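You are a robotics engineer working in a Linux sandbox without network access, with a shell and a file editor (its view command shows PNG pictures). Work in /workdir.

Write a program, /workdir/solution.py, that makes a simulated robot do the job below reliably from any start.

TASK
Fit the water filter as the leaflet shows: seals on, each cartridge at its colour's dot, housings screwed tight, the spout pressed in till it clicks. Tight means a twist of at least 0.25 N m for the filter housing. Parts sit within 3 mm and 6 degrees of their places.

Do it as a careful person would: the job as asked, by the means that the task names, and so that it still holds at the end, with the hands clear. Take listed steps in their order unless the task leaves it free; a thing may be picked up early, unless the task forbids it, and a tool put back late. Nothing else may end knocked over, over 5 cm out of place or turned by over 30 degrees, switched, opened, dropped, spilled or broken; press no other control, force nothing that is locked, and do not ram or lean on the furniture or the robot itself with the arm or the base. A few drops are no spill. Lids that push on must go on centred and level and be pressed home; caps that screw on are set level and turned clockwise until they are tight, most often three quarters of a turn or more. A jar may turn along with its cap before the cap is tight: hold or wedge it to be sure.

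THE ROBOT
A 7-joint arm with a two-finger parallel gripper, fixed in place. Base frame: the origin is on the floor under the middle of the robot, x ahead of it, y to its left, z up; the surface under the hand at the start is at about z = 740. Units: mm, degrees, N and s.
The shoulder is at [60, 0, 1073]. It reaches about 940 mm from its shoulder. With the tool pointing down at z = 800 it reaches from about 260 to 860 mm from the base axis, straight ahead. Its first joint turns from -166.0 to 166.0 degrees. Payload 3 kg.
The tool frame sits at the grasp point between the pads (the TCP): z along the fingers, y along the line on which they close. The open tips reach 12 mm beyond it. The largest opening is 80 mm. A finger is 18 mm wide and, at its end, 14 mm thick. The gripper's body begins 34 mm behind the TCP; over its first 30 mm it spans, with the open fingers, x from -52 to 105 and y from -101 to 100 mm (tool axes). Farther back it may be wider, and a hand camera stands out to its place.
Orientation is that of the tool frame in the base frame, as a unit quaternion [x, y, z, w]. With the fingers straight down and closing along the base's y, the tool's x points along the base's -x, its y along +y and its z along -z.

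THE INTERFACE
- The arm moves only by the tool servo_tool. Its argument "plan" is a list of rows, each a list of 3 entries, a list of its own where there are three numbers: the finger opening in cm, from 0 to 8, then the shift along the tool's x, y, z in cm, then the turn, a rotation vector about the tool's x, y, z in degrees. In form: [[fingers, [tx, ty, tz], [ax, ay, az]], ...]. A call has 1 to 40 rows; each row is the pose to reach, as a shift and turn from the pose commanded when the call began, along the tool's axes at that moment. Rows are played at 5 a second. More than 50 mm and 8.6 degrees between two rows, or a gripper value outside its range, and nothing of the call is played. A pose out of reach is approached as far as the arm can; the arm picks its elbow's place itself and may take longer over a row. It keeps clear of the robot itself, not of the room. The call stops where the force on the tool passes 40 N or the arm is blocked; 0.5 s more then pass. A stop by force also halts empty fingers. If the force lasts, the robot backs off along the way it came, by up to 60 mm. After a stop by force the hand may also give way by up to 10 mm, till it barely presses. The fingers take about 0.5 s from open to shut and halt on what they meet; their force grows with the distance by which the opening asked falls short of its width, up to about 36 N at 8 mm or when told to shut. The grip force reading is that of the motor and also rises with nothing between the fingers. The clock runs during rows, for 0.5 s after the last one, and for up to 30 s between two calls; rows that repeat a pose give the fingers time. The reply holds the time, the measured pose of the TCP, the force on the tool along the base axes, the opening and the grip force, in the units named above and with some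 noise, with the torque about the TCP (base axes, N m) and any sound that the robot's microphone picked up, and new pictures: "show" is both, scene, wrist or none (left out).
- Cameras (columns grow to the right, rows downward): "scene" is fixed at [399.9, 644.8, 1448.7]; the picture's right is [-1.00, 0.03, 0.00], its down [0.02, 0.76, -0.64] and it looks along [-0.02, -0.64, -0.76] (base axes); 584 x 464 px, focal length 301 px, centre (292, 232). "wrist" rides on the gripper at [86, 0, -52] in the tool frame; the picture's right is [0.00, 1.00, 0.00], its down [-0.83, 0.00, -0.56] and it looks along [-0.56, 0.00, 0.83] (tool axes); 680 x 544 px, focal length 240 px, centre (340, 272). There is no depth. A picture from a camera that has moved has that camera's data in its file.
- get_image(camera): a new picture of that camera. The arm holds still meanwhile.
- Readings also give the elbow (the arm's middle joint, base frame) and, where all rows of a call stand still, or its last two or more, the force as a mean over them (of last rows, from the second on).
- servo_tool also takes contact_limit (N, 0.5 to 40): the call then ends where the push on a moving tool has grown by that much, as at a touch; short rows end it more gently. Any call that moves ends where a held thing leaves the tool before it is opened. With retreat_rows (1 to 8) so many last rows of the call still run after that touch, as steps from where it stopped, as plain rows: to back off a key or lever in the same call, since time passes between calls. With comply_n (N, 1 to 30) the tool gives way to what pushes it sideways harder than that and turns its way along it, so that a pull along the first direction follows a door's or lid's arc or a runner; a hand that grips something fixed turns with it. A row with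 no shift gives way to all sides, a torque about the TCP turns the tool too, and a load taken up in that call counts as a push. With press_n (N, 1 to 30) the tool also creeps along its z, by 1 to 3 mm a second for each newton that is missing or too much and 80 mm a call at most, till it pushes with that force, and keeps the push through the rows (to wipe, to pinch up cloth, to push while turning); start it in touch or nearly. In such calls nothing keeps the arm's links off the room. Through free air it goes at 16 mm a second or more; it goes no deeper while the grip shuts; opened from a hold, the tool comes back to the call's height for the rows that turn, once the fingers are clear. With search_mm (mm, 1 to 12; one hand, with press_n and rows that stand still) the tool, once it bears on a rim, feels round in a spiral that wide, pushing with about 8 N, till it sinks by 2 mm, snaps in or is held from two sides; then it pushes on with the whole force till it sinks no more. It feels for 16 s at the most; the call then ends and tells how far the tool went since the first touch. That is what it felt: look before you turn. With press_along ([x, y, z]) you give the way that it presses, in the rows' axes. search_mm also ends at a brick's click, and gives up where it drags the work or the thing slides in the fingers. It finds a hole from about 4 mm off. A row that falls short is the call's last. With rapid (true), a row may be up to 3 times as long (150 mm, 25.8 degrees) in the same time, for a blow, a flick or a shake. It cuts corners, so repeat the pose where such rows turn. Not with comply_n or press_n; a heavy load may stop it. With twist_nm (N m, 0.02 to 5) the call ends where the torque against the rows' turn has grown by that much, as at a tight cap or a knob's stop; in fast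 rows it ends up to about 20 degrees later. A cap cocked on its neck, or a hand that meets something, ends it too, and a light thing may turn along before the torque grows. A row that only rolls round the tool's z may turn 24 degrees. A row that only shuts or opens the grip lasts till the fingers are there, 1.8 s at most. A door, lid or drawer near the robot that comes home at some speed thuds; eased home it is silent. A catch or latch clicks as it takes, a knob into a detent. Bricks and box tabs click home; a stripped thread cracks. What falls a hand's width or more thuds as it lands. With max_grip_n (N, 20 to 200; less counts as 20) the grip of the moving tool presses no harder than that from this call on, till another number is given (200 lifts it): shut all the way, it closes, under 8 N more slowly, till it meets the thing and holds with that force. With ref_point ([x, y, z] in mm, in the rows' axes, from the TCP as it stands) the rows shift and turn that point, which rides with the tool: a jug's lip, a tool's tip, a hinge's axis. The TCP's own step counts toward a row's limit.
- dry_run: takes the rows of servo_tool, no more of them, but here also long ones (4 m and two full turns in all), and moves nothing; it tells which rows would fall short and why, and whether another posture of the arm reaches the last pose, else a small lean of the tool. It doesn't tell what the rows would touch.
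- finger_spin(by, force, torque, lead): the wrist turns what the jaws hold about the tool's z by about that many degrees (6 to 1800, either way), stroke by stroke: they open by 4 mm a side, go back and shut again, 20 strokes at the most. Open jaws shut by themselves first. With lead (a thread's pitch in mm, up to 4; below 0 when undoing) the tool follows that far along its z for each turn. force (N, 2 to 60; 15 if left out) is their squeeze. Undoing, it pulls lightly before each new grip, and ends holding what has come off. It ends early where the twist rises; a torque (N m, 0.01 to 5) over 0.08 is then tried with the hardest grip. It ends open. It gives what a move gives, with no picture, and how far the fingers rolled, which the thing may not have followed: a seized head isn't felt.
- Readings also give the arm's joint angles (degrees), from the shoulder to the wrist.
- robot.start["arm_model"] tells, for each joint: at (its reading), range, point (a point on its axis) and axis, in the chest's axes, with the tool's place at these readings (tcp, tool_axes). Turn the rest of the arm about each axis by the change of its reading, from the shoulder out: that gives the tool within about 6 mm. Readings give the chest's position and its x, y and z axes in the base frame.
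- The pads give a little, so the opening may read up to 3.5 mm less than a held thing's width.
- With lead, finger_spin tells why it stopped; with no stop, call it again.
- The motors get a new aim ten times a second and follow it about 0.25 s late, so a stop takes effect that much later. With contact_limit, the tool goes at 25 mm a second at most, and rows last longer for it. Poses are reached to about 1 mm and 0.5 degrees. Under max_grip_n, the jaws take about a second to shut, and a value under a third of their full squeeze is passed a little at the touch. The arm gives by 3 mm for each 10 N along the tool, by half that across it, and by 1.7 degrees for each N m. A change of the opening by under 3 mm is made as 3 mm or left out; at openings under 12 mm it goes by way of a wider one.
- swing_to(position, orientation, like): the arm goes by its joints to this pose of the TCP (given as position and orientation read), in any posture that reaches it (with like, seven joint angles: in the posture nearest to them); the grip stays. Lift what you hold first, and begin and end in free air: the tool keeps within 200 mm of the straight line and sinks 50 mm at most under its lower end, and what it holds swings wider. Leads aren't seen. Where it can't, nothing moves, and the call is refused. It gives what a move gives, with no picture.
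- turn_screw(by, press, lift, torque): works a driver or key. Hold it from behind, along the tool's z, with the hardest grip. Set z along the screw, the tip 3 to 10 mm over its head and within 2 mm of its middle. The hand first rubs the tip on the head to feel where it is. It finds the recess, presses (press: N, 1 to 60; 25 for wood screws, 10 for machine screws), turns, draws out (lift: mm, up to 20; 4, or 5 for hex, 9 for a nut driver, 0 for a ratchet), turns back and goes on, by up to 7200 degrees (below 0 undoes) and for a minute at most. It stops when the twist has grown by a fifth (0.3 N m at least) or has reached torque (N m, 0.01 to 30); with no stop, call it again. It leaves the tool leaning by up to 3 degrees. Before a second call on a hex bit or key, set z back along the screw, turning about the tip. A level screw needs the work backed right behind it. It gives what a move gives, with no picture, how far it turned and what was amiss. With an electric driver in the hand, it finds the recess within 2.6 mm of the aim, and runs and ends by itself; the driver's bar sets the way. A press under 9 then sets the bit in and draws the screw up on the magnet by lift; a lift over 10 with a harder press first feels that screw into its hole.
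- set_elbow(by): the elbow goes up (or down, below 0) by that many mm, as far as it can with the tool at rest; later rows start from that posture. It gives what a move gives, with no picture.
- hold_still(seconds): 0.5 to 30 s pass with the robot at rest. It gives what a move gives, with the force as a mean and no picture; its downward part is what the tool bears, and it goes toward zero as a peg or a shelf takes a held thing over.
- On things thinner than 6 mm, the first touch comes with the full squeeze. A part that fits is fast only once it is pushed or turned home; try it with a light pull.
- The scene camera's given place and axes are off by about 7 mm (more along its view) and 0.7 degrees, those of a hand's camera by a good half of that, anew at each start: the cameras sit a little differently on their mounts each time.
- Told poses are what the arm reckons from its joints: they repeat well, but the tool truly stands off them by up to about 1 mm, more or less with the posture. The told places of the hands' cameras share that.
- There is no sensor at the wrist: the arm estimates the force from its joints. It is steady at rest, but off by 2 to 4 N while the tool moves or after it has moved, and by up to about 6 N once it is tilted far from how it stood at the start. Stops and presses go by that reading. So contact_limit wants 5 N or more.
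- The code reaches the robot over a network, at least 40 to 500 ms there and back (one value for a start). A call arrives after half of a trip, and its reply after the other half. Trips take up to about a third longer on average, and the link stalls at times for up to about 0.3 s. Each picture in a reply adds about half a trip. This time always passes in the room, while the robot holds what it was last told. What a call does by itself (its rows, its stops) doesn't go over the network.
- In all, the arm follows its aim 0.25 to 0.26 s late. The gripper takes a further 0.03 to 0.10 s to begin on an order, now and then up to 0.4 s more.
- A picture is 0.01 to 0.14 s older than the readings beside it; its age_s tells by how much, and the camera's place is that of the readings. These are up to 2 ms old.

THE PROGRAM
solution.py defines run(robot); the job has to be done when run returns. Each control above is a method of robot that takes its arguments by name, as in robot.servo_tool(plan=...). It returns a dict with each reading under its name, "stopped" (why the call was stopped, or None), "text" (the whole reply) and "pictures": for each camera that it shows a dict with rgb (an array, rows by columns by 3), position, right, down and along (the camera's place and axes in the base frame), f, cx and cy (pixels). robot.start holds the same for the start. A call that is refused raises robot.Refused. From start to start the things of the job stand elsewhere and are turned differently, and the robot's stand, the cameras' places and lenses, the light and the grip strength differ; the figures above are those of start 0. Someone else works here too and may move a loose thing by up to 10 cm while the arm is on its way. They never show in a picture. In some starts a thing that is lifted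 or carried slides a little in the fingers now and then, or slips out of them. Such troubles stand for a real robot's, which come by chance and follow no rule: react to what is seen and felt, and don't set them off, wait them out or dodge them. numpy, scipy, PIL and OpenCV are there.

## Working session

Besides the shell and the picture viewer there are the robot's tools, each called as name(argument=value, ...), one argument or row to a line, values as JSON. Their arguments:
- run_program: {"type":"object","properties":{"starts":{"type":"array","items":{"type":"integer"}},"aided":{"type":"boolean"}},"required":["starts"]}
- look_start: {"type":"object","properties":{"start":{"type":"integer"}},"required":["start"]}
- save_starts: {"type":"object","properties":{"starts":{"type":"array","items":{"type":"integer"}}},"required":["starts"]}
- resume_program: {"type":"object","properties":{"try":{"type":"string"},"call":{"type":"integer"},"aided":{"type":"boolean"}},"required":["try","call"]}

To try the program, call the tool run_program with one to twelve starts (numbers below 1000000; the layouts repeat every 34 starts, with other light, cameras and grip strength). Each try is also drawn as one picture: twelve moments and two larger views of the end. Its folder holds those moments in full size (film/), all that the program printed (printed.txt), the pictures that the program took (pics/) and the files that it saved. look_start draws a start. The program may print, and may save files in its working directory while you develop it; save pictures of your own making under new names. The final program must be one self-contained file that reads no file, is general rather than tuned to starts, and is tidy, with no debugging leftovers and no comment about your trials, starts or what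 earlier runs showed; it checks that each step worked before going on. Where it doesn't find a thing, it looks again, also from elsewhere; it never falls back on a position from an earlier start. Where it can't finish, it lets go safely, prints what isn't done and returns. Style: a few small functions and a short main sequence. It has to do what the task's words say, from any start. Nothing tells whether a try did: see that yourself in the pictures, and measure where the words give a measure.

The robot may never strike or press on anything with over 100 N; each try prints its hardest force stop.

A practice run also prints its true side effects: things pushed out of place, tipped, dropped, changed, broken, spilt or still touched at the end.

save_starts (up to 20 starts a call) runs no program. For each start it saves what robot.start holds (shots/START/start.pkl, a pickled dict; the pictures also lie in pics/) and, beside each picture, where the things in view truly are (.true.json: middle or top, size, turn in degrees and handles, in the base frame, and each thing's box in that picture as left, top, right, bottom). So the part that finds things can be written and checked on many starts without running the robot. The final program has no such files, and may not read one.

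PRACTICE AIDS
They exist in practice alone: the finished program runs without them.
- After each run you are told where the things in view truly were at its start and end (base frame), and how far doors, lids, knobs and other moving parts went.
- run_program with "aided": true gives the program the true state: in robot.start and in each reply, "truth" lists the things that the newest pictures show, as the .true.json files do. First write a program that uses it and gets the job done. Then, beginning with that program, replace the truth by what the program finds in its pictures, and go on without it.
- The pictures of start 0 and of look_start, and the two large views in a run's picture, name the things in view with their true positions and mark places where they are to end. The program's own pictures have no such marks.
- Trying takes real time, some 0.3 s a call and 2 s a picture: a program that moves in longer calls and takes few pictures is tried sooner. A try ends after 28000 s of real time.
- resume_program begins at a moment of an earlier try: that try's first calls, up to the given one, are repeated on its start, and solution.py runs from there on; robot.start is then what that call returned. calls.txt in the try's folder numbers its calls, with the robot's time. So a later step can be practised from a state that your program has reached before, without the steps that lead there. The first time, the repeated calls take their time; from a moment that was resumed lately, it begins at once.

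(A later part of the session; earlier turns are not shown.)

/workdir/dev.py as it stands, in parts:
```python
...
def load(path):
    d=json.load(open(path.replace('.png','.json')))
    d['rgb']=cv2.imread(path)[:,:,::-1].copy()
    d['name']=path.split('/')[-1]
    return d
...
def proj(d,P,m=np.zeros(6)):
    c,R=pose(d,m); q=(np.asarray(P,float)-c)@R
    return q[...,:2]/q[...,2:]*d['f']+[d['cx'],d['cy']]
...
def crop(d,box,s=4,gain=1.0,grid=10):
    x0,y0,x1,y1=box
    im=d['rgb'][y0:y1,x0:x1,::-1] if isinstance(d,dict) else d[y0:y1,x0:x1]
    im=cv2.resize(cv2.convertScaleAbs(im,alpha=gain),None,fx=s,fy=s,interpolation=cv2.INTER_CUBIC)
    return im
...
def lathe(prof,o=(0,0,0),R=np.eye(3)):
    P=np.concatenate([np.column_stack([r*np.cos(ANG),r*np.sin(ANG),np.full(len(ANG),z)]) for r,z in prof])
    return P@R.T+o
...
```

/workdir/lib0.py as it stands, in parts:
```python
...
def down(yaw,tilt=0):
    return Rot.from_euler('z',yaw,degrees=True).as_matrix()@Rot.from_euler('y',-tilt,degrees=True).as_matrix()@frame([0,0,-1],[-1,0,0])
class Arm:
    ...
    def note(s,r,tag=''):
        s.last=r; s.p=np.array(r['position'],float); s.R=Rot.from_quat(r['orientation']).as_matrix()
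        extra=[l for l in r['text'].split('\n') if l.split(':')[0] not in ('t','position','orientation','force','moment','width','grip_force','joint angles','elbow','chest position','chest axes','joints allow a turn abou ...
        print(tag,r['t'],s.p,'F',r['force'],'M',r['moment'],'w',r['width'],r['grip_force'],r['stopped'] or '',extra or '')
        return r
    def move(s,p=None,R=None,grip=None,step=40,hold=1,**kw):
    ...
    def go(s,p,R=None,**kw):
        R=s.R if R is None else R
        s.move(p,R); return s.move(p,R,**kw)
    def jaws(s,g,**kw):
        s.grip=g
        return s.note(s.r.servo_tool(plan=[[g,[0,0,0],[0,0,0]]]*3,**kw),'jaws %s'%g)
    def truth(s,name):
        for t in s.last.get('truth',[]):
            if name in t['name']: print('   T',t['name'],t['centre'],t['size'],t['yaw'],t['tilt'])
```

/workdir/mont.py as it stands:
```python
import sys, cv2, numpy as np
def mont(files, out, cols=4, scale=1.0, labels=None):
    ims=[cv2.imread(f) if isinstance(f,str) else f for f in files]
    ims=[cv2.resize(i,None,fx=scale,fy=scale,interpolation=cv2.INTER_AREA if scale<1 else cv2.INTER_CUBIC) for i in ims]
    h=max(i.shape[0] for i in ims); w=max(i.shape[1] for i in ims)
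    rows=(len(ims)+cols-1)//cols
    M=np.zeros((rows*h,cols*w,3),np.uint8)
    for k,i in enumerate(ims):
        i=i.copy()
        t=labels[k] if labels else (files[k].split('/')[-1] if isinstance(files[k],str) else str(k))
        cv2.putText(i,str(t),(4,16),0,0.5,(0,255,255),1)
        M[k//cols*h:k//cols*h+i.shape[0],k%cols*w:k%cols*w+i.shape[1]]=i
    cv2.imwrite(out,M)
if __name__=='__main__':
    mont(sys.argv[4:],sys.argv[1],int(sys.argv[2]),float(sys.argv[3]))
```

View /workdir/v/a.png

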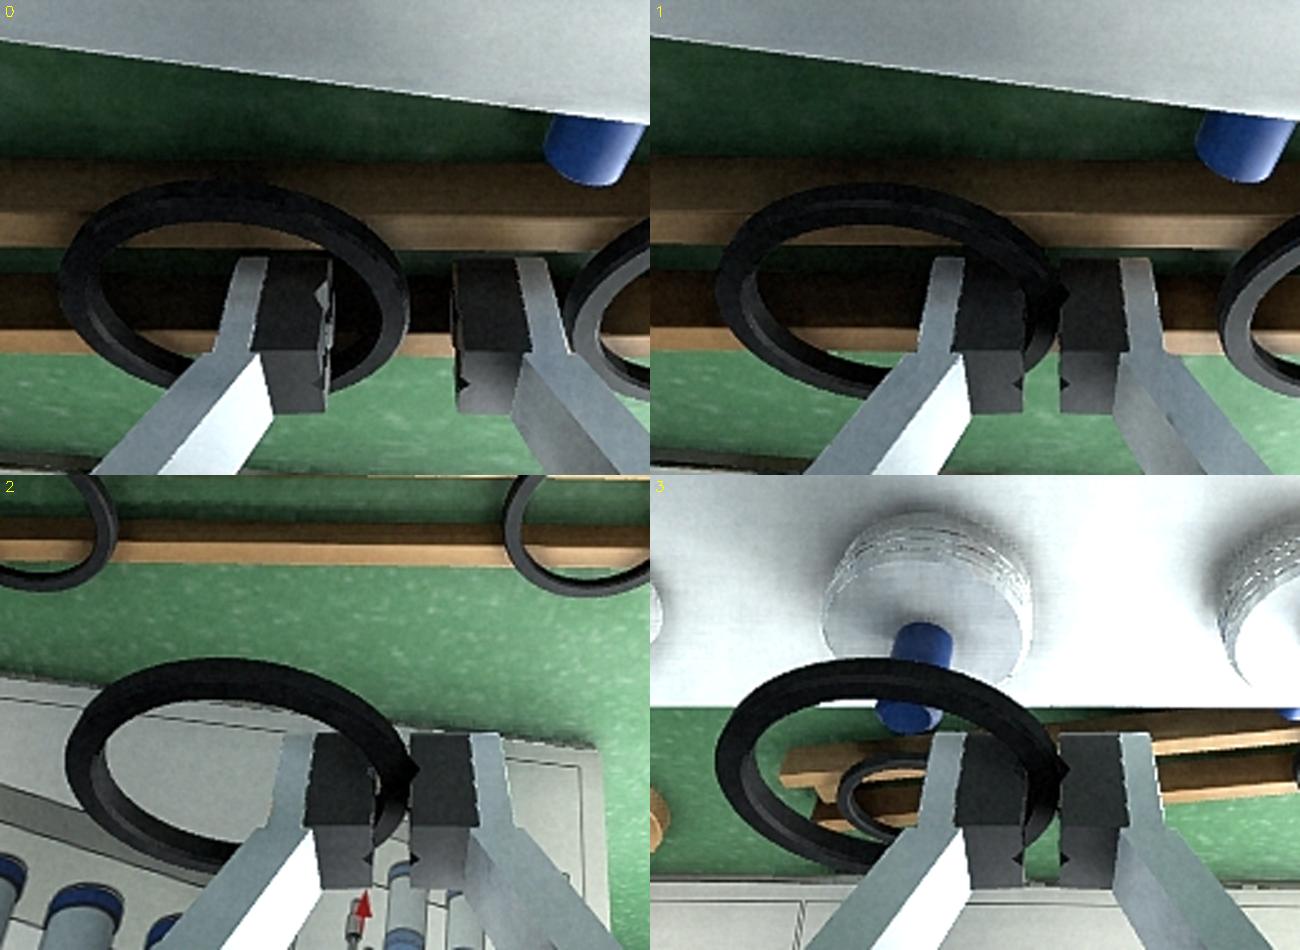

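```bash
cd /workdir; cat lib0.py > solution.py; cat >> solution.py <<'E'
def run(robot):
    a=Arm(robot,0)
    R=down(0); p=np.array([637.7,190,0])+R[:,1]*23.6
    a.move(p+[0,0,808],R,step=8,show='wrist'); a.truth('seal')
    a.move(p+[0,0,790],R,step=2,contact_limit=6,show='wrist'); a.truth('seal')
    a.move(a.p+[0,0,1])
    a.jaws(1.2,show='wrist'); a.truth('seal')
    a.move(a.p+[0,0,50],show='wrist'); a.truth('seal')
    a.move([596,398,900],grip=6)
    a.go([596,398,830],R,show='wrist')
    a.move([596,398,795],R,step=8)
    a.jaws(0,max_grip_n=20,show='wrist'); a.truth('black c')
    a.move([596,398,900],show='wrist'); a.truth('black c')
    a.move([637.7,190,900])
    a.go([637.7,190,866],show='wrist'); a.truth('black c')
    a.move([637.7,190,835],R,step=2,contact_limit=8,show='wrist'); a.truth('black c')
    a.move([637.7,190,835],R,step=2,contact_limit=15,show='wrist'); a.truth('black c')
    a.jaws(6)
    a.move(a.p+[0,0,60],show='wrist'); a.truth('black c')
E
```

```text
(no output)
```

resume_program(
  try="runs/007_start0",
  call=27,
  aided=true,
)

```text
start 0: the program ran to its end; ended at 65 s after 18 calls; force stops 0; side effects: none; picture: runs/008_start0/film.png
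truly, at the start (base frame, mm): black seal middle [727.0, 327.0, 754.0], turned -81.0 degrees; white cartridge middle [641.0, 460.0, 775.0], turned 84.0 degrees; black seal middle [739.0, 247.0, 754.0], turned -81.0 degrees; black cartridge middle [596.0, 398.0, 775.0], turned 103.0 degrees; black seal middle [751.0, 168.0, 754.0], turned -81.0 degrees; orange cartridge middle [423.0, 302.0, 775.0], turned -91.0 degrees; filter housing middle [455.0, -57.0, 767.0], turned 119.0 degrees; filter housing middle [633.0, -210.0, 767.0], turned -90.0 degrees; filter housing middle [710.0, -90.0, 767.0], turned -6.0 degrees; spout middle [774.0, 0.0, 818.0], turned 1.0 degrees
truly, at the end (base frame, mm): black seal middle [727.0, 327.0, 754.0], turned -81.0 degrees; white cartridge middle [641.0, 460.0, 775.0], turned 84.0 degrees; black seal middle [637.0, 190.0, 772.0], turned -91.0 degrees; black cartridge middle [638.0, 190.0, 821.0], turned 105.0 degrees; black seal middle [751.0, 168.0, 754.0], turned -81.0 degrees; orange cartridge middle [423.0, 302.0, 775.0], turned -91.0 degrees; filter housing middle [455.0, -57.0, 767.0], turned 119.0 degrees; filter housing middle [710.0, -90.0, 767.0], turned -6.0 degrees; spout middle [774.0, 0.0, 818.0], turned 1.0 degrees; seal rest middle [739.0, 248.0, 746.0], turned -81.0 degrees; spout stand middle [773.0, 29.0, 754.0], turned -89.0 degrees; leaflet middle [927.0, 157.0, 873.0], turned -92.0 degrees
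0] -81.0 0
   T seal rest [739.0, 248.0, 746.0] [250.0, 38.0, 12.0] -81.0 0
->[637.6 215.7 849. ] 43.5 [638.5 213.2 848.9] F [0.9, 0.7, 0.9] M [-0.04, 0.06, -0.11] w 11.5 0.0  
   T black seal [727.0, 327.0, 754.0] [54.0, 54.0, 4.0] -81.0 0
   T black seal [637.0, 190.0, 772.0] [54.0, 54.0, 4.0] -91.0 0
   T black seal [751.0, 168.0, 754.0] [54.0, 54.0, 4.0] -81.0 0
   T seal rest [739.0, 248.0, 746.0] [250.0, 38.0, 12.0] -81.0 0
->[596. 398. 900.] 45.4 [595.8 398.4 900.2] F [0.2, 0.1, -1.5] M [0.0, -0.07, -0.02] w 60.1 0.0  
->[596. 398. 830.] 46.6 [595.6 397.7 830.1] F [1.6, -0.4, 0.4] M [0.07, 0.07, 0.09] w 60.1 0.1  
->[596. 398. 830.] 47.5 [596.7 397.7 830.5] F [1.7, 0.1, 0.0] M [0.01, 0.15, 0.03] w 60.1 0.0  
->[596. 398. 795.] 49.3 [595.4 398.4 794.1] F [1.5, 1.0, 0.4] M [-0.12, 0.08, 0.16] w 60.1 0.0  
jaws 0 51.5 [595.4 398.4 794.6] F [1.3, 0.7, 0.5] M [-0.09, 0.09, 0.01] w 33.8 18.8  ['mean force: [1.3, 0.58, 0.53]']
   T black cartridge [596.0, 399.0, 775.0] [35.0, 35.0, 70.0] 104.0 0
->[596. 398. 900.] 52.9 [596.1 398.4 900.2] F [1.6, 1.9, 0.3] M [-0.22, 0.05, 0.03] w 33.8 18.4  
   T black cartridge [596.0, 398.0, 880.0] [35.0, 35.0, 70.0] 104.0 0
->[637.7 190.  900. ] 54.9 [638.4 190.3 900.8] F [1.4, -0.7, -1.2] M [-0.11, 0.15, 0.02] w 33.8 18.5  
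->[637.7 190.  866. ] 55.9 [637.6 190.5 865.7] F [0.6, -0.6, -1.1] M [-0.06, -0.02, -0.03] w 33.8 18.2  
->[637.7 190.  866. ] 56.8 [637.7 189.1 865.7] F [1.1, -0.9, -1.0] M [0.06, 0.08, -0.06] w 33.8 18.6  
   T black cartridge [638.0, 189.0, 846.0] [35.0, 35.0, 70.0] 104.0 0
->[637.7 190.  835. ] 60.7 [638.2 189.9 841. ] F [2.0, -0.8, 0.4] M [-0.02, 0.2, 0.06] w 33.8 18.0 stopped in row 16: the force on the tool changed by as much as was asked; the commanded pose now lies on the row's line, as far along as the tool got ["stopped in row 16: the force on the tool changed by as much as was asked; the commanded pose now lies on the row's line, as far along as the tool got"]
   T black cartridge [638.0, 190.0, 821.0] [35.0, 35.0, 70.0] 104.0 0
->[637.7 190.  835. ] 62.3 [638.1 190.5 840.7] F [1.6, -1.8, 11.3] M [0.02, 0.29, -0.08] w 33.8 17.7  
   T black cartridge [638.0, 190.0, 821.0] [35.0, 35.0, 70.0] 105.0 0
jaws 6 64.1 [638.4 190.6 840.7] F [2.3, -0.7, -0.6] M [0.01, 0.17, 0.0] w 59.8 0.1  ['mean force: [2.29, -0.74, -0.56]']
->[638.4 190.6 900.7] 65.3 [636.9 190.1 894.7] F [2.5, -0.2, -0.6] M [-0.06, 0.24, -0.12] w 59.8 0.0  
   T black cartridge [638.0, 190.0, 821.0] [35.0, 35.0, 70.0] 105.0 0
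```

```bash
cd /workdir; sed -i 's/print(tag,r\[.t.\],s.p,.F.,r\[.force.\],.M.,r\[.moment.\],.w.,r\[.width.\],r\[.grip_force.\],r\[.stopped.\] or ..,extra or ..)/print(tag,r["t"],s.p,"F",r["force"],"M",r["moment"],"w",r["width"],r["grip_force"],[e[:200] for e in extra] or "")/' lib0.py; grep -v "727.0\|751.0, 16\|rest" runs/008_start0/printed.txt | head -12 | cut -c1-130; python3 - <<'E'
from dev import *
from mont import mont
W=sorted(glob.glob('runs/008_start0/pics/*wrist.png'))
print(W)
mont([crop(load(f),(220,220,460,440),1.9,1.3) for f in W[1:4]+W[6:11]],'v/a.png',4)
E
```

```text
 36.3 [637.2 214.9 824.8] F [0.7, -0.2, 0.3] M [0.02, 0.05, 0.06] w 5.8 21.9  
->[637.7 213.6 808. ] 37.7 [638.2 213.6 807.8] F [1.3, 0.0, -0.9] M [-0.11, 0.21, -0.04] w 5.8 22.2  
   T black seal [639.0, 190.0, 802.0] [54.0, 54.0, 4.0] -88.0 0
->[637.7 213.6 790. ] 39.9 [638.3 214.3 797.9] F [1.0, 3.3, 0.8] M [-0.07, 0.05, -0.05] w 5.4 21.9 stopped in row 8: the force on 
   T black seal [639.0, 191.0, 792.0] [54.0, 54.0, 4.0] -88.0 0
->[638.3 214.3 798.9] 40.9 [638.  213.3 798.9] F [1.0, 1.6, -0.3] M [-0.13, 0.11, -0.02] w 5.8 21.9  
jaws 1.2 42.3 [637.6 215.7 799. ] F [0.1, 6.4, 0.0] M [-0.13, 0.06, -0.02] w 10.8 0.1  ['mean force: [0.47, 5.77, -0.13]']
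   T black seal [637.0, 190.0, 772.0] [54.0, 54.0, 4.0] -91.0 0
->[637.6 215.7 849. ] 43.5 [638.5 213.2 848.9] F [0.9, 0.7, 0.9] M [-0.04, 0.06, -0.11] w 11.5 0.0  
   T black seal [637.0, 190.0, 772.0] [54.0, 54.0, 4.0] -91.0 0
->[596. 398. 900.] 45.4 [595.8 398.4 900.2] F [0.2, 0.1, -1.5] M [0.0, -0.07, -0.02] w 60.1 0.0  
->[596. 398. 830.] 46.6 [595.6 397.7 830.1] F [1.6, -0.4, 0.4] M [0.07, 0.07, 0.09] w 60.1 0.1  
['runs/008_start0/pics/034_wrist.png', 'runs/008_start0/pics/035_wrist.png', 'runs/008_start0/pics/036_wrist.png', 'runs/008_start0/pics/039_wrist.png', 'runs/008_start0/pics/040_wrist.png', 'runs/008_start0/pics/044_wrist.png', 'runs/008_start0/pics/046_wrist.png', 'runs/008_start0/pics/048_wrist.png', 'runs/008_start0/pics/051_wrist.png', 'runs/008_start0/pics/053_wrist.png', 'runs/008_start0/pics/054_wrist.png', 'runs/008_start0/pics/057_wrist.png']
```

View /workdir/v/a.png

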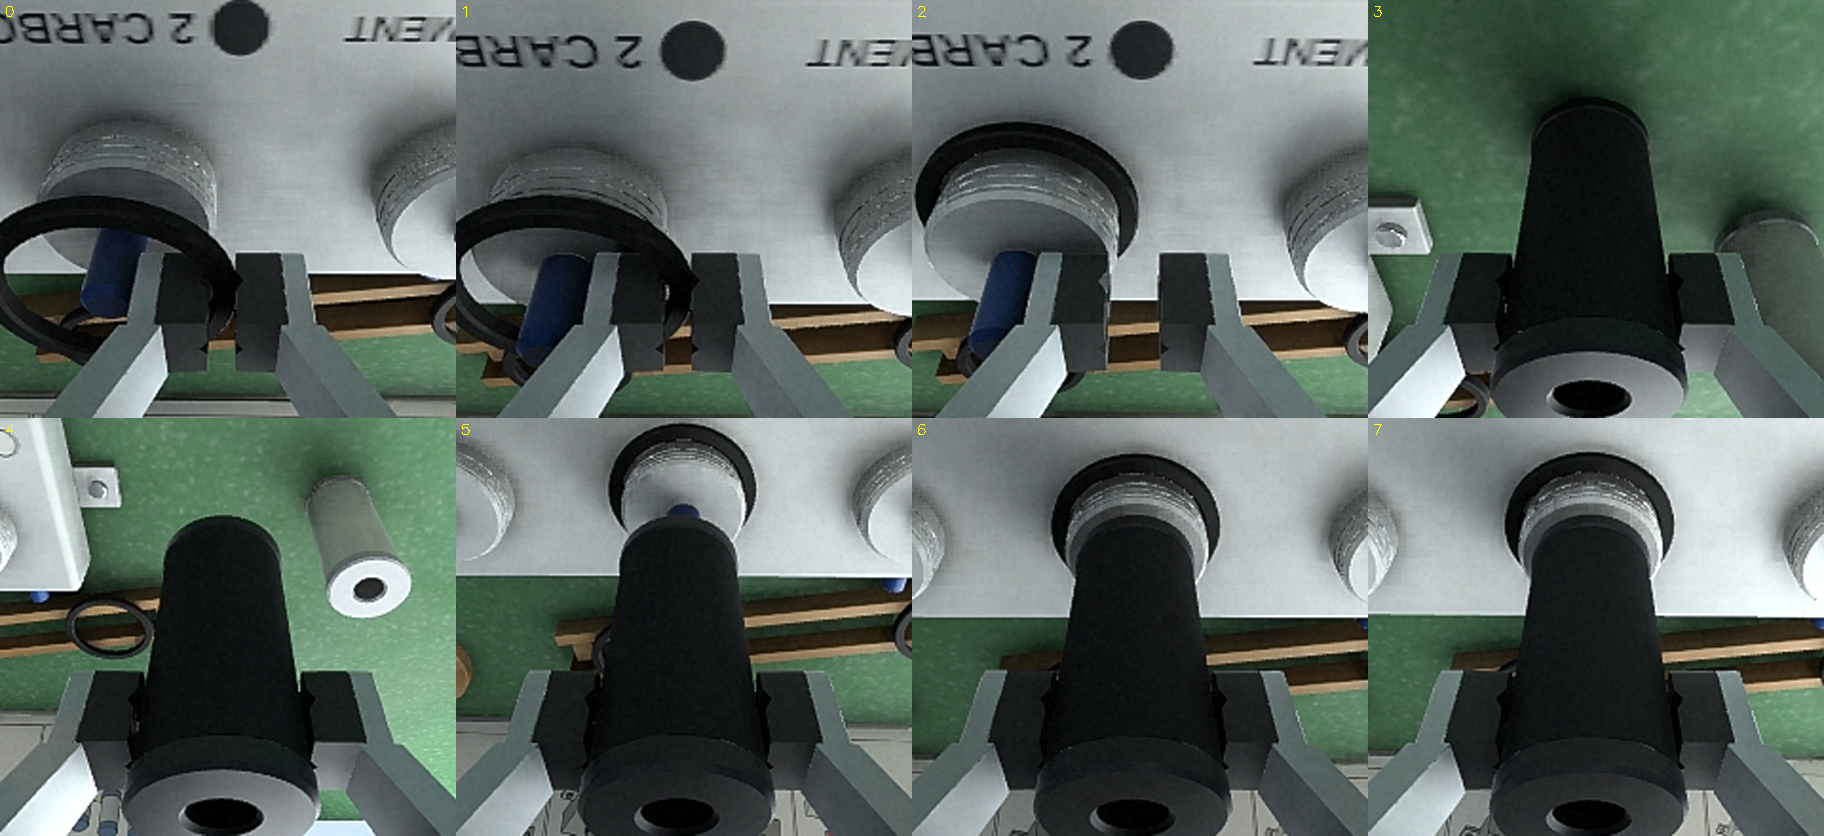

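```bash
cd /workdir; cat >> lib0.py <<'E'
    def path(s,p,yaw,tilt,y0,t0,**kw):
        n=int(max(1,np.ceil(np.linalg.norm(np.subtract(p,s.p))/40),np.ceil(np.hypot(yaw-y0,tilt-t0)/7.5)))
        plan=[[s.grip,list(s.R.T@(np.array(p)-s.p)*k/n/10),list(Rot.from_matrix(s.R.T@down(y0+(yaw-y0)*k/n,t0+(tilt-t0)*k/n)).as_rotvec(degrees=True))] for k in range(1,n+1)]
        s.note(s.r.servo_tool(plan=plan,**kw),'=>%s'%np.array(p)); print(s.last['joint angles'])
E
cat lib0.py > solution.py; cat >> solution.py <<'E'
def run(robot):
    a=Arm(robot,8)
    a.move([637,190,960],down(0))
    c=np.array([455,-57,767.]); u=np.array([np.cos(np.radians(119)),np.sin(np.radians(119)),0])
    p=c+u*39; R=down(119,-45)
    a.path(p-R[:,2]*100+[0,0,60],119,-45,0,0)
    a.go(p-R[:,2]*70,R,show='both')
    a.move(p,R,step=8,show='both')
    a.jaws(0,max_grip_n=200,show='wrist'); a.truth('hous')
    a.move(p+[0,0,150],R,show='wrist'); a.truth('hous')
    a.path([480,130,900],0,45,119,-45,show='both'); a.truth('hous')
    a.move([480,130,840],down(0,45))
    a.move([480,130,820],down(0,45),step=2,contact_limit=6,show='both'); a.truth('hous')
    a.jaws(8)
    a.move(a.p-a.R[:,2]*70,show='wrist'); a.truth('hous')
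    a.path([480,130,900],0,0,0,45,show='wrist'); a.truth('hous')
E
```

```text
(no output)
```

resume_program(
  try="runs/008_start0",
  call=45,
  aided=true,
)

```text
start 0: the program ran to its end; ended at 92 s after 13 calls; force stops 0; side effects: none; picture: runs/009_start0/film.png
truly, at the start (base frame, mm): black seal middle [727.0, 327.0, 754.0], turned -81.0 degrees; white cartridge middle [641.0, 460.0, 775.0], turned 84.0 degrees; black seal middle [739.0, 247.0, 754.0], turned -81.0 degrees; black cartridge middle [596.0, 398.0, 775.0], turned 103.0 degrees; black seal middle [751.0, 168.0, 754.0], turned -81.0 degrees; orange cartridge middle [423.0, 302.0, 775.0], turned -91.0 degrees; filter housing middle [455.0, -57.0, 767.0], turned 119.0 degrees; filter housing middle [633.0, -210.0, 767.0], turned -90.0 degrees; filter housing middle [710.0, -90.0, 767.0], turned -6.0 degrees; spout middle [774.0, 0.0, 818.0], turned 1.0 degrees
truly, at the end (base frame, mm): black seal middle [727.0, 327.0, 754.0], turned -81.0 degrees; white cartridge middle [641.0, 460.0, 775.0], turned 84.0 degrees; black seal middle [637.0, 190.0, 772.0], turned -91.0 degrees; black cartridge middle [638.0, 190.0, 821.0], turned 105.0 degrees; black seal middle [751.0, 168.0, 754.0], turned -81.0 degrees; orange cartridge middle [423.0, 302.0, 775.0], turned -91.0 degrees; filter housing middle [479.0, 132.0, 790.0], turned 180.0 degrees; filter housing middle [633.0, -210.0, 767.0], turned -90.0 degrees; filter housing middle [710.0, -90.0, 767.0], turned -6.0 degrees; spout middle [774.0, 0.0, 818.0], turned 1.0 degrees; seal rest middle [739.0, 248.0, 746.0], turned -81.0 degrees; spout stand middle [773.0, 29.0, 754.0], turned -89.0 degrees
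2] w 79.9 0.0 
jaws 0 76.8 [436.  -23.1 766.9] F [2.2, -1.5, -0.1] M [-0.08, 0.23, 0.03] w 52.9 36.0 ['mean force: [2.14, -1.51, -0.21]']
   T filter housing [455.0, -57.0, 767.0] [56.0, 56.0, 100.0] 126.0 91
   T filter housing [633.0, -210.0, 767.0] [56.0, 56.0, 100.0] -90.0 91
   T filter housing [710.0, -90.0, 767.0] [56.0, 56.0, 100.0] -6.0 91
->[436.09 -22.89 917.  ] 78.4 [436.  -22.5 917.7] F [2.9, -1.4, -1.9] M [-0.15, 0.28, -0.11] w 52.9 35.5 
   T filter housing [455.0, -57.0, 918.0] [56.0, 56.0, 100.0] 128.0 91
   T filter housing [633.0, -210.0, 767.0] [56.0, 56.0, 100.0] -90.0 91
   T filter housing [710.0, -90.0, 767.0] [56.0, 56.0, 100.0] -6.0 91
=>[480 130 900] 84.6 [481.  129.6 900.4] F [1.8, -2.5, 1.0] M [0.02, 0.22, 0.27] w 52.9 36.2 
[95.6, -68.5, -92.7, 161.4, -134.5, 65.3, 96.1]
   T filter housing [481.0, 130.0, 861.0] [56.0, 56.0, 100.0] 179.0 1
   T filter housing [633.0, -210.0, 767.0] [56.0, 56.0, 100.0] -90.0 91
   T filter housing [710.0, -90.0, 767.0] [56.0, 56.0, 100.0] -6.0 91
->[480. 130. 840.] 85.9 [479.7 129.9 839.5] F [1.4, -2.9, -0.1] M [0.05, 0.06, 0.19] w 52.9 35.8 
->[480. 130. 820.] 88.0 [479.6 130.6 830.1] F [2.8, -3.8, 1.5] M [0.18, 0.17, 0.4] w 52.9 36.8 ["stopped in row 8: the force on the tool changed by as much as was asked; the commanded pose now lies on the row's line, as far along as the tool got"]
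   T filter housing [480.0, 131.0, 791.0] [56.0, 56.0, 100.0] 180.0 1
   T filter housing [633.0, -210.0, 767.0] [56.0, 56.0, 100.0] -90.0 91
   T filter housing [710.0, -90.0, 767.0] [56.0, 56.0, 100.0] -6.0 91
jaws 8 89.4 [479.8 129.8 830.1] F [2.8, -3.4, 0.7] M [0.25, 0.21, 0.3] w 79.9 0.1 ['mean force: [2.85, -3.41, 0.88]']
->[430.19 129.85 879.48] 91.2 [430.2 129.9 879.3] F [2.6, -2.4, 1.3] M [0.0, 0.13, 0.28] w 79.9 0.0 
   T filter housing [479.0, 132.0, 790.0] [56.0, 56.0, 100.0] 180.0 0
   T filter housing [633.0, -210.0, 767.0] [56.0, 56.0, 100.0] -90.0 91
   T filter housing [710.0, -90.0, 767.0] [56.0, 56.0, 100.0] -6.0 91
=>[480 130 900] 92.0 [430.4 129.9 879.2] F [2.5, -2.3, 1.2] M [0.0, 0.1, 0.28] w 79.9 0.1 ["out of reach, approached as far as the arm can: row 1 (row 1: the arm would meet the robot's body; short by 9.0 mm and 8.0 degrees)"]
[89.6, -83.2, -100.9, 170.5, -145.2, 77.1, 89.1]
   T filter housing [479.0, 132.0, 790.0] [56.0, 56.0, 100.0] 180.0 0
   T filter housing [633.0, -210.0, 767.0] [56.0, 56.0, 100.0] -90.0 91
   T filter housing [710.0, -90.0, 767.0] [56.0, 56.0, 100.0] -6.0 91
```

```bash
cd /workdir; head -8 runs/009_start0/printed.txt | cut -c1-150; python3 - <<'E'
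from dev import *
from mont import mont
W=sorted(glob.glob('runs/009_start0/pics/*wrist.png'));S=sorted(glob.glob('runs/009_start0/pics/*scene.png'))
mont([crop(load(f),(0,0,680,544),.68,1.4) for f in W[1:7]]+[crop(load(f),(100,0,584,400),.95,1.2) for f in S[-3::2]],'v/a.png',4)
E
```

```text
 65.3 [636.7 190.3 894.8] F [2.5, -0.2, -0.6] M [-0.06, 0.24, -0.12] w 59.8 0.0 
->[637. 190. 960.] 66.5 [637.5 189.7 959.6] F [2.2, 0.5, 0.4] M [-0.09, 0.16, -0.1] w 79.9 0.1 
=>[401.81  38.96 897.71] 70.4 [401.7  39.7 898.3] F [2.7, -1.7, 0.0] M [0.02, 0.25, -0.08] w 79.9 0.0 
[32.6, -11.4, -11.0, 164.1, -72.5, 49.8, -36.6]
->[412.1  20.4 816.5] 71.8 [412.   19.7 816.4] F [2.9, -2.6, 0.2] M [0.0, 0.32, -0.03] w 79.9 0.1 
->[412.1  20.4 816.5] 72.7 [411.7  21.  816.4] F [2.7, -2.8, 0.4] M [0.0, 0.35, 0.04] w 79.9 0.0 
->[436.09 -22.89 767.  ] 75.4 [436.  -23.2 766.8] F [2.2, -1.5, -0.3] M [-0.09, 0.22, 0.02] w 79.9 0.0 
jaws 0 76.8 [436.  -23.1 766.9] F [2.2, -1.5, -0.1] M [-0.08, 0.23, 0.03] w 52.9 36.0 ['mean force: [2.14, -1.51, -0.21]']
```

View /workdir/v/a.png

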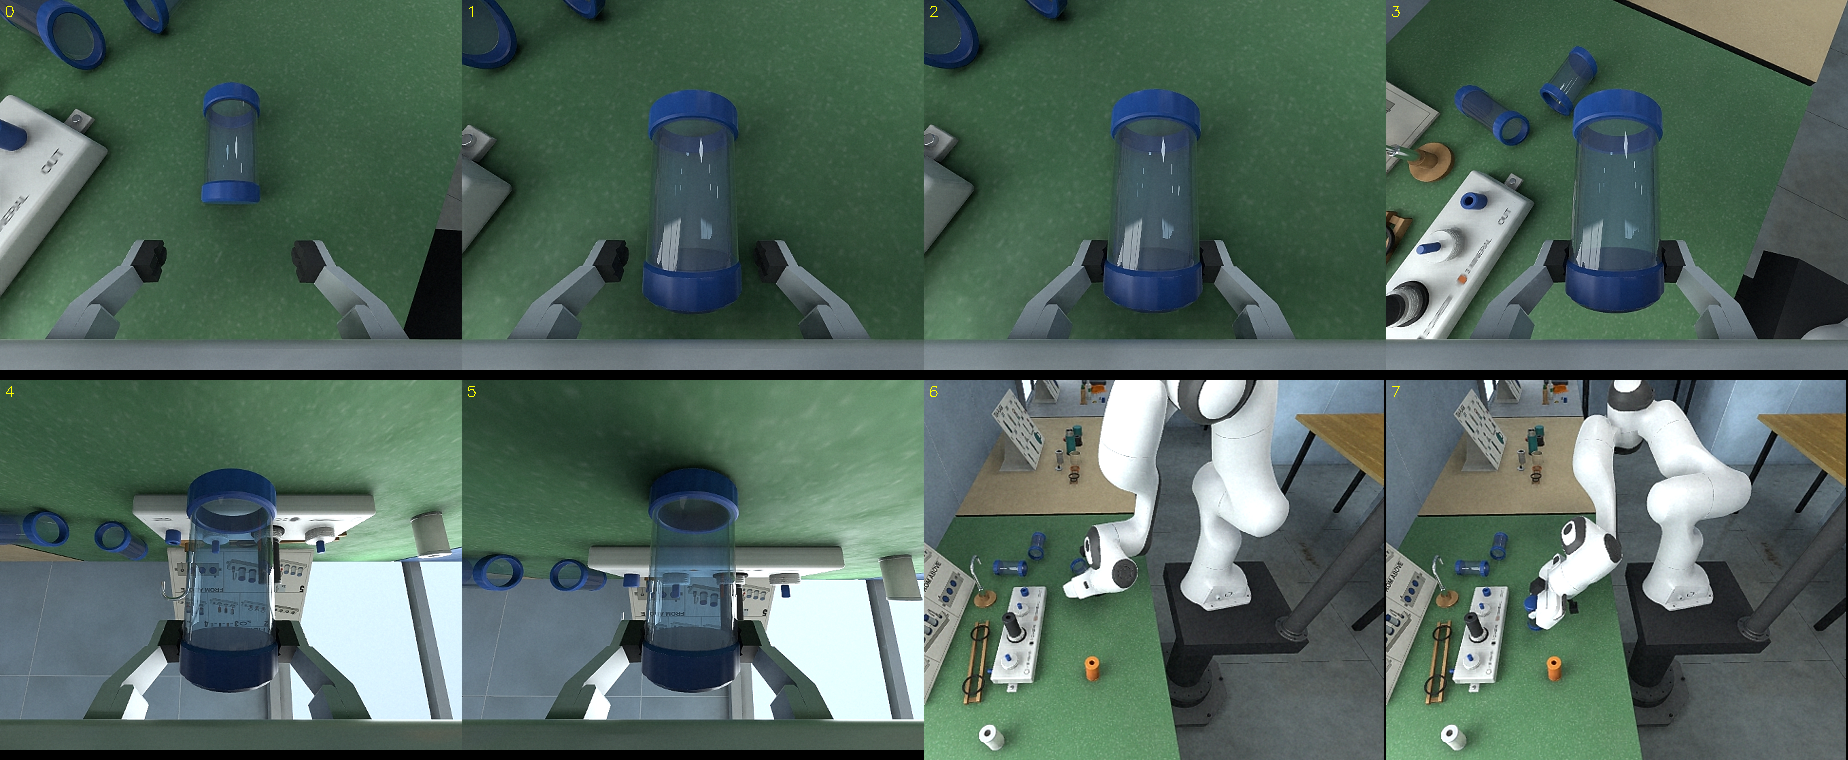

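```bash
cd /workdir; cat lib0.py > solution.py; cat >> solution.py <<'E'
def run(robot):
    a=Arm(robot,8)
    a.move([450,130,1000])
    a.note(robot.swing_to(position=[479,132,1000],orientation=list(Rot.from_matrix(down(0)).as_quat()),like=[15,-10,0,140,0,50,15])); print(a.last['joint angles'])
    R=down(0)
    a.go([479,132,870],R,show='wrist')
    a.move([479,132,829],R,step=8)
    a.jaws(0,max_grip_n=200,show='wrist'); a.truth('hous')
    a.move([479,132,980],R); 
    a.move([637.7,190,980],R)
    a.go([637.7,190,952],R,show='wrist'); a.truth('hous')
    a.move([637.7,190,885],R,step=4,contact_limit=6,show='wrist'); a.truth('hous')
    a.move([637.7,190,855],R,step=1.5,contact_limit=8,show='wrist'); a.truth('hous')
    for k in range(3):
        a.note(robot.finger_spin(by=360,force=20,torque=0.4,lead=3),'spin'); print(a.last['joint angles'])
        a.note(robot.get_image(camera='wrist')); a.truth('hous')
E
```

```text
(no output)
```

resume_program(
  try="runs/009_start0",
  call=58,
  aided=true,
)

```text
start 0: the program crashed; ended at 144 s after 14 calls; force stops 0; side effects: none; picture: runs/010_start0/film.png
truly, at the start (base frame, mm): black seal middle [727.0, 327.0, 754.0], turned -81.0 degrees; white cartridge middle [641.0, 460.0, 775.0], turned 84.0 degrees; black seal middle [739.0, 247.0, 754.0], turned -81.0 degrees; black cartridge middle [596.0, 398.0, 775.0], turned 103.0 degrees; black seal middle [751.0, 168.0, 754.0], turned -81.0 degrees; orange cartridge middle [423.0, 302.0, 775.0], turned -91.0 degrees; filter housing middle [455.0, -57.0, 767.0], turned 119.0 degrees; filter housing middle [633.0, -210.0, 767.0], turned -90.0 degrees; filter housing middle [710.0, -90.0, 767.0], turned -6.0 degrees; spout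 middle [774.0, 0.0, 818.0], turned 1.0 degrees
truly, at the end (base frame, mm): black seal middle [727.0, 327.0, 754.0], turned -81.0 degrees; white cartridge middle [641.0, 460.0, 775.0], turned 84.0 degrees; black seal middle [637.0, 190.0, 772.0], turned -91.0 degrees; black cartridge middle [638.0, 190.0, 821.0], turned 105.0 degrees; black seal middle [751.0, 168.0, 754.0], turned -81.0 degrees; orange cartridge middle [423.0, 302.0, 775.0], turned -91.0 degrees; filter housing middle [638.0, 190.0, 828.0], turned 180.0 degrees; filter housing middle [710.0, -90.0, 767.0], turned -6.0 degrees; spout middle [774.0, 0.0, 818.0], turned 1.0 degrees; seal rest middle [739.0, 248.0, 746.0], turned -81.0 degrees; spout stand middle [773.0, 29.0, 754.0], turned -89.0 degrees; leaflet middle [927.0, 157.0, 873.0], turned -92.0 degrees
 -0.01, 0.08] w 79.9 0.1 
->[479. 132. 829.] 102.2 [479.1 131.8 829.3] F [0.9, 0.2, 0.8] M [-0.09, 0.15, 0.02] w 79.9 0.1 
jaws 0 103.5 [479.  131.5 829.3] F [1.0, 0.3, 1.0] M [-0.09, 0.17, 0.02] w 52.9 35.5 ['mean force: [0.94, 0.3, 1.06]']
   T filter housing [479.0, 131.0, 790.0] [56.0, 56.0, 100.0] 180.0 0
   T filter housing [633.0, -210.0, 767.0] [56.0, 56.0, 100.0] -90.0 91
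   T filter housing [710.0, -90.0, 767.0] [56.0, 56.0, 100.0] -6.0 91
->[479. 132. 980.] 105.1 [479.1 131.9 979.6] F [1.4, 0.6, -1.1] M [-0.11, 0.17, -0.05] w 52.9 35.7 
->[637.7 190.  980. ] 106.9 [637.6 190.6 979.5] F [1.6, -0.3, -0.6] M [0.0, 0.21, 0.1] w 52.9 35.9 
->[637.7 190.  952. ] 107.8 [637.5 189.8 951.8] F [2.2, -0.2, -1.3] M [0.01, 0.32, -0.01] w 52.9 35.9 
->[637.7 190.  952. ] 108.8 [637.6 189.7 952.2] F [2.3, -0.1, -1.3] M [-0.01, 0.3, 0.0] w 52.9 36.0 
   T filter housing [637.0, 189.0, 913.0] [56.0, 56.0, 100.0] 180.0 0
   T filter housing [633.0, -210.0, 767.0] [56.0, 56.0, 100.0] -90.0 91
   T filter housing [710.0, -90.0, 767.0] [56.0, 56.0, 100.0] -6.0 91
->[637.7 190.  885. ] 113.2 [638.3 190.4 884.8] F [2.1, 0.7, -0.6] M [-0.06, 0.16, 0.12] w 52.9 36.0 
   T filter housing [638.0, 190.0, 846.0] [56.0, 56.0, 100.0] 180.0 0
   T filter housing [710.0, -90.0, 767.0] [56.0, 56.0, 100.0] -6.0 91
->[637.7 190.  855. ] 116.6 [638.  190.6 869.6] F [0.5, 0.7, 0.7] M [-0.06, 0.12, 0.1] w 52.9 36.1 ["stopped in row 14: the force on the tool changed by as much as was asked; the commanded pose now lies on the row's line, as far along as the tool got"]
   T filter housing [638.0, 190.0, 831.0] [56.0, 56.0, 100.0] 180.0 0
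   T filter housing [710.0, -90.0, 767.0] [56.0, 56.0, 100.0] -6.0 91
spin 143.8 [637.7 190.4 866.1] F [0.2, -0.1, -0.6] M [-0.04, 0.0, 0.03] w 67.0 0.2 ['mean force: [0.24, -0.23, -0.67]', 'fingers rolled: 360.0', 'strokes: 4']
[16.4, 26.5, 1.9, 114.2, -1.5, 39.7, 19.2]
Traceback (most recent call last):
  File "solution.py", line 55, in run
    a.note(robot.get_image(camera='wrist')); a.truth('hous')
    ~~~~~~^^^^^^^^^^^^^^^^^^^^^^^^^^^^^^^^^
  File "solution.py", line 14, in note
    s.last=r; s.p=np.array(r['position'],float); s.R=Rot.from_quat(r['orientation']).as_matrix()
                           ~^^^^^^^^^^^^
KeyError: 'position'
```

```bash
cd /workdir; tail -3 runs/010_start0/calls.txt; cat lib0.py > solution.py; cat >> solution.py <<'E'
def run(robot):
    g=robot.get_image(camera='wrist'); print(g.keys(), g['text'])
    robot.start=robot.hold_still(seconds=0.5)
    a=Arm(robot,6.7)
    for k in range(3):
        a.note(robot.finger_spin(by=360,force=20,torque=0.4,lead=3),'spin'); print(a.last.keys())
        a.last=robot.get_image(camera='wrist'); a.truth('hous')
    a.jaws(0,max_grip_n=200)
    for k in range(2):
        r=a.note(robot.servo_tool(plan=[[0,[0,0,0],[0,0,k]] for k in range(1,21)],twist_nm=0.4,show='wrist')); a.truth('hous'); print(r['orientation'])
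    a.jaws(8)
    a.move([638,190,980]);a.move([638,190,980],down(0))
E
```

```text
70 116.6 s servo_tool
71 143.8 s finger_spin
72 143.9 s get_image
```

resume_program(
  try="runs/010_start0",
  call=71,
  aided=true,
)

```text
start 0: the program ran to its end; ended at 206 s after 14 calls; force stops 0; side effects: none; picture: runs/011_start0/film.png
truly, at the start (base frame, mm): black seal middle [727.0, 327.0, 754.0], turned -81.0 degrees; white cartridge middle [641.0, 460.0, 775.0], turned 84.0 degrees; black seal middle [739.0, 247.0, 754.0], turned -81.0 degrees; black cartridge middle [596.0, 398.0, 775.0], turned 103.0 degrees; black seal middle [751.0, 168.0, 754.0], turned -81.0 degrees; orange cartridge middle [423.0, 302.0, 775.0], turned -91.0 degrees; filter housing middle [455.0, -57.0, 767.0], turned 119.0 degrees; filter housing middle [633.0, -210.0, 767.0], turned -90.0 degrees; filter housing middle [710.0, -90.0, 767.0], turned -6.0 degrees; spout middle [774.0, 0.0, 818.0], turned 1.0 degrees
truly, at the end (base frame, mm): black seal middle [727.0, 327.0, 754.0], turned -81.0 degrees; white cartridge middle [641.0, 460.0, 775.0], turned 84.0 degrees; black seal middle [637.0, 190.0, 772.0], turned -91.0 degrees; black cartridge middle [638.0, 190.0, 821.0], turned 105.0 degrees; black seal middle [751.0, 168.0, 754.0], turned -81.0 degrees; orange cartridge middle [423.0, 302.0, 775.0], turned -91.0 degrees; filter housing middle [638.0, 190.0, 825.0], turned 176.0 degrees; filter housing middle [633.0, -210.0, 767.0], turned -90.0 degrees; filter housing middle [710.0, -90.0, 767.0], turned -6.0 degrees; spout middle [774.0, 0.0, 818.0], turned 1.0 degrees; seal rest middle [739.0, 248.0, 746.0], turned -81.0 degrees;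 spout stand middle [773.0, 29.0, 754.0], turned -89.0 degrees; leaflet middle [927.0, 157.0, 873.0], turned -92.0 degrees
, 0.18, -0.19]', 'fingers rolled: 1.0', 'strokes: 2', 'stopped: the twist at the wrist rose to the torque asked for']
dict_keys(['stopped', 'text', 't', 'position', 'orientation', 'force', 'mean force', 'moment', 'width', 'grip_force', 'joint angles', 'elbow', 'chest position', 'chest axes', 'fingers rolled', 'strokes', 'truth', 'pictures'])
   T filter housing [638.0, 190.0, 825.0] [56.0, 56.0, 100.0] 178.0 0
   T filter housing [633.0, -210.0, 767.0] [56.0, 56.0, 100.0] -90.0 91
   T filter housing [710.0, -90.0, 767.0] [56.0, 56.0, 100.0] -6.0 91
spin 197.3 [637.  190.4 864.5] F [2.5, -0.4, -0.9] M [0.09, 0.27, 0.01] w 66.2 0.0 ['mean force: [2.41, -0.21, -0.9]', 'fingers rolled: 1.0', 'strokes: 2', 'stopped: the twist at the wrist rose to the torque asked for']
dict_keys(['stopped', 'text', 't', 'position', 'orientation', 'force', 'mean force', 'moment', 'width', 'grip_force', 'joint angles', 'elbow', 'chest position', 'chest axes', 'fingers rolled', 'strokes', 'truth', 'pictures'])
   T filter housing [638.0, 190.0, 825.0] [56.0, 56.0, 100.0] 177.0 0
   T filter housing [633.0, -210.0, 767.0] [56.0, 56.0, 100.0] -90.0 91
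   T filter housing [710.0, -90.0, 767.0] [56.0, 56.0, 100.0] -6.0 91
jaws 0 198.8 [637.1 190.4 864.5] F [3.4, 0.7, 0.3] M [-0.92, 0.82, -0.1] w 52.2 35.9 ['mean force: [2.46, -0.48, -0.58]']
 200.1 [637.  190.5 864.6] F [1.7, 0.6, 0.2] M [-0.8, 0.61, -0.38] w 52.6 36.0 ['stopped in row 4: the torque grew by the amount asked; the commanded pose is now the measured one']
   T filter housing [638.0, 190.0, 825.0] [56.0, 56.0, 100.0] 176.0 0
   T filter housing [633.0, -210.0, 767.0] [56.0, 56.0, 100.0] -90.0 91
   T filter housing [710.0, -90.0, 767.0] [56.0, 56.0, 100.0] -6.0 91
[0.151, 0.988, 0.0, -0.005]
 201.4 [637.  190.5 864.6] F [1.4, -0.3, -0.3] M [-0.08, -0.03, -0.1] w 52.6 35.6 ['stopped in row 4: the torque grew by the amount asked; the commanded pose is now the measured one']
   T filter housing [638.0, 190.0, 825.0] [56.0, 56.0, 100.0] 176.0 0
   T filter housing [633.0, -210.0, 767.0] [56.0, 56.0, 100.0] -90.0 91
   T filter housing [710.0, -90.0, 767.0] [56.0, 56.0, 100.0] -6.0 91
[0.152, 0.988, 0.001, -0.005]
jaws 8 202.8 [637.  190.5 864.5] F [2.4, -0.5, -0.2] M [0.0, 0.16, 0.06] w 79.9 0.1 ['mean force: [2.33, -0.42, -0.25]']
->[638. 190. 980.] 204.2 [637.7 189.8 980. ] F [2.1, -0.1, -0.3] M [0.12, 0.15, 0.05] w 79.9 0.0 
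->[638. 190. 980.] 205.5 [638.1 189.8 980.2] F [1.4, 0.7, -2.1] M [-0.06, 0.05, 0.01] w 79.9 0.1
```

```bash
cd /workdir; head -c 1500 runs/011_start0/printed.txt | grep -v "^   T.*767" | cut -c1-330; cat > geo3.py <<'E'
from dev import *
from mont import mont
np.set_printoptions(precision=2,suppress=True,linewidth=150)
L=lambda n:load(f'runs/005_start0/pics/{n:03d}_wrist.png')
m=np.array([0.55,-3.9,0.9,-0.19,0.22,-0.19])
m=m+np.r_[-2.4*np.array([0,-.5615,.8275]),0,0,0]
def spout(o,yaw,Rb=30,h=108,drop=22,zc=(22,50)):
    d=np.array([np.cos(np.radians(yaw)),np.sin(np.radians(yaw)),0]); z=np.array([0,0,1.])
    P=[o+z*k for k in np.arange(0,h,4)]+[o+z*h+d*Rb-d*Rb*np.cos(t)+z*Rb*np.sin(t) for t in np.linspace(0,np.pi,20)]+[o+d*2*Rb+z*(h-k) for k in np.linspace(0,drop,5)]
    return np.array(P)
ims=[]
for v,box in ((load('runs/004_start0/pics/009_wrist.png'),(20,20,300,230)),(L(43),(250,200,450,400)),(L(26),(50,270,250,450)),(L(46),(200,150,400,350))):
    s=3; im=crop(v,box,s,1.5)
    o=np.array([773.3,29,746.])
    for u in proj(v,spout(o,-89),m): cv2.circle(im,tuple(np.round((u-box[:2])*s).astype(int)),2,(0,0,255),-1)
    for prof in ([(9,768)],[(9,798)],[(35,746)],[(14,768)]):
        uv=(proj(v,lathe(prof,o*[1,1,0]),m)-box[:2])*s
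        cv2.polylines(im,[uv.astype(np.int32)],True,(0,255,255),1)
    ims.append(im)
mont(ims,'v/a.png',2)
E
python3 geo3.py
```

```text
dict_keys(['stopped', 'text', 'taken', 'truth', 'pictures']) taken
 145.8 [637.5 190.6 867.4] F [1.5, 0.9, 1.4] M [-0.13, 0.11, 0.03] w 67.0 0.1 ['mean force: [1.51, 0.87, 1.4]']
spin 173.5 [636.9 190.5 864.8] F [1.4, 0.2, 0.8] M [-0.05, 0.1, 0.0] w 67.0 0.0 ['mean force: [1.2, 0.19, 0.81]', 'fingers rolled: 360.0', 'strokes: 4']
dict_keys(['stopped', 'text', 't', 'position', 'orientation', 'force', 'mean force', 'moment', 'width', 'grip_force', 'joint angles', 'elbow', 'chest position', 'chest axes', 'fingers rolled', 'strokes', 'truth', 'pictures'])
   T filter housing [638.0, 190.0, 825.0] [56.0, 56.0, 100.0] 179.0 0
spin 185.7 [637.1 190.7 864.8] F [1.9, 0.1, -0.2] M [-0.01, 0.2, -0.03] w 67.0 0.1 ['mean force: [2.02, 0.18, -0.19]', 'fingers rolled: 1.0', 'strokes: 2', 'stopped: the twist at the wrist rose to the torque asked for']
dict_keys(['stopped', 'text', 't', 'position', 'orientation', 'force', 'mean force', 'moment', 'width', 'grip_force', 'joint angles', 'elbow', 'chest position', 'chest axes', 'fingers rolled', 'strokes', 'truth', 'pictures'])
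   T filter housing [638.0, 190.0, 825.0] [56.0, 56.0, 100.0] 178.0 0
spin 197.3 [637.  190.4 864.5] F [2.5, -0.4, -0.9] M [0.09, 0.27, 0.01] 
```

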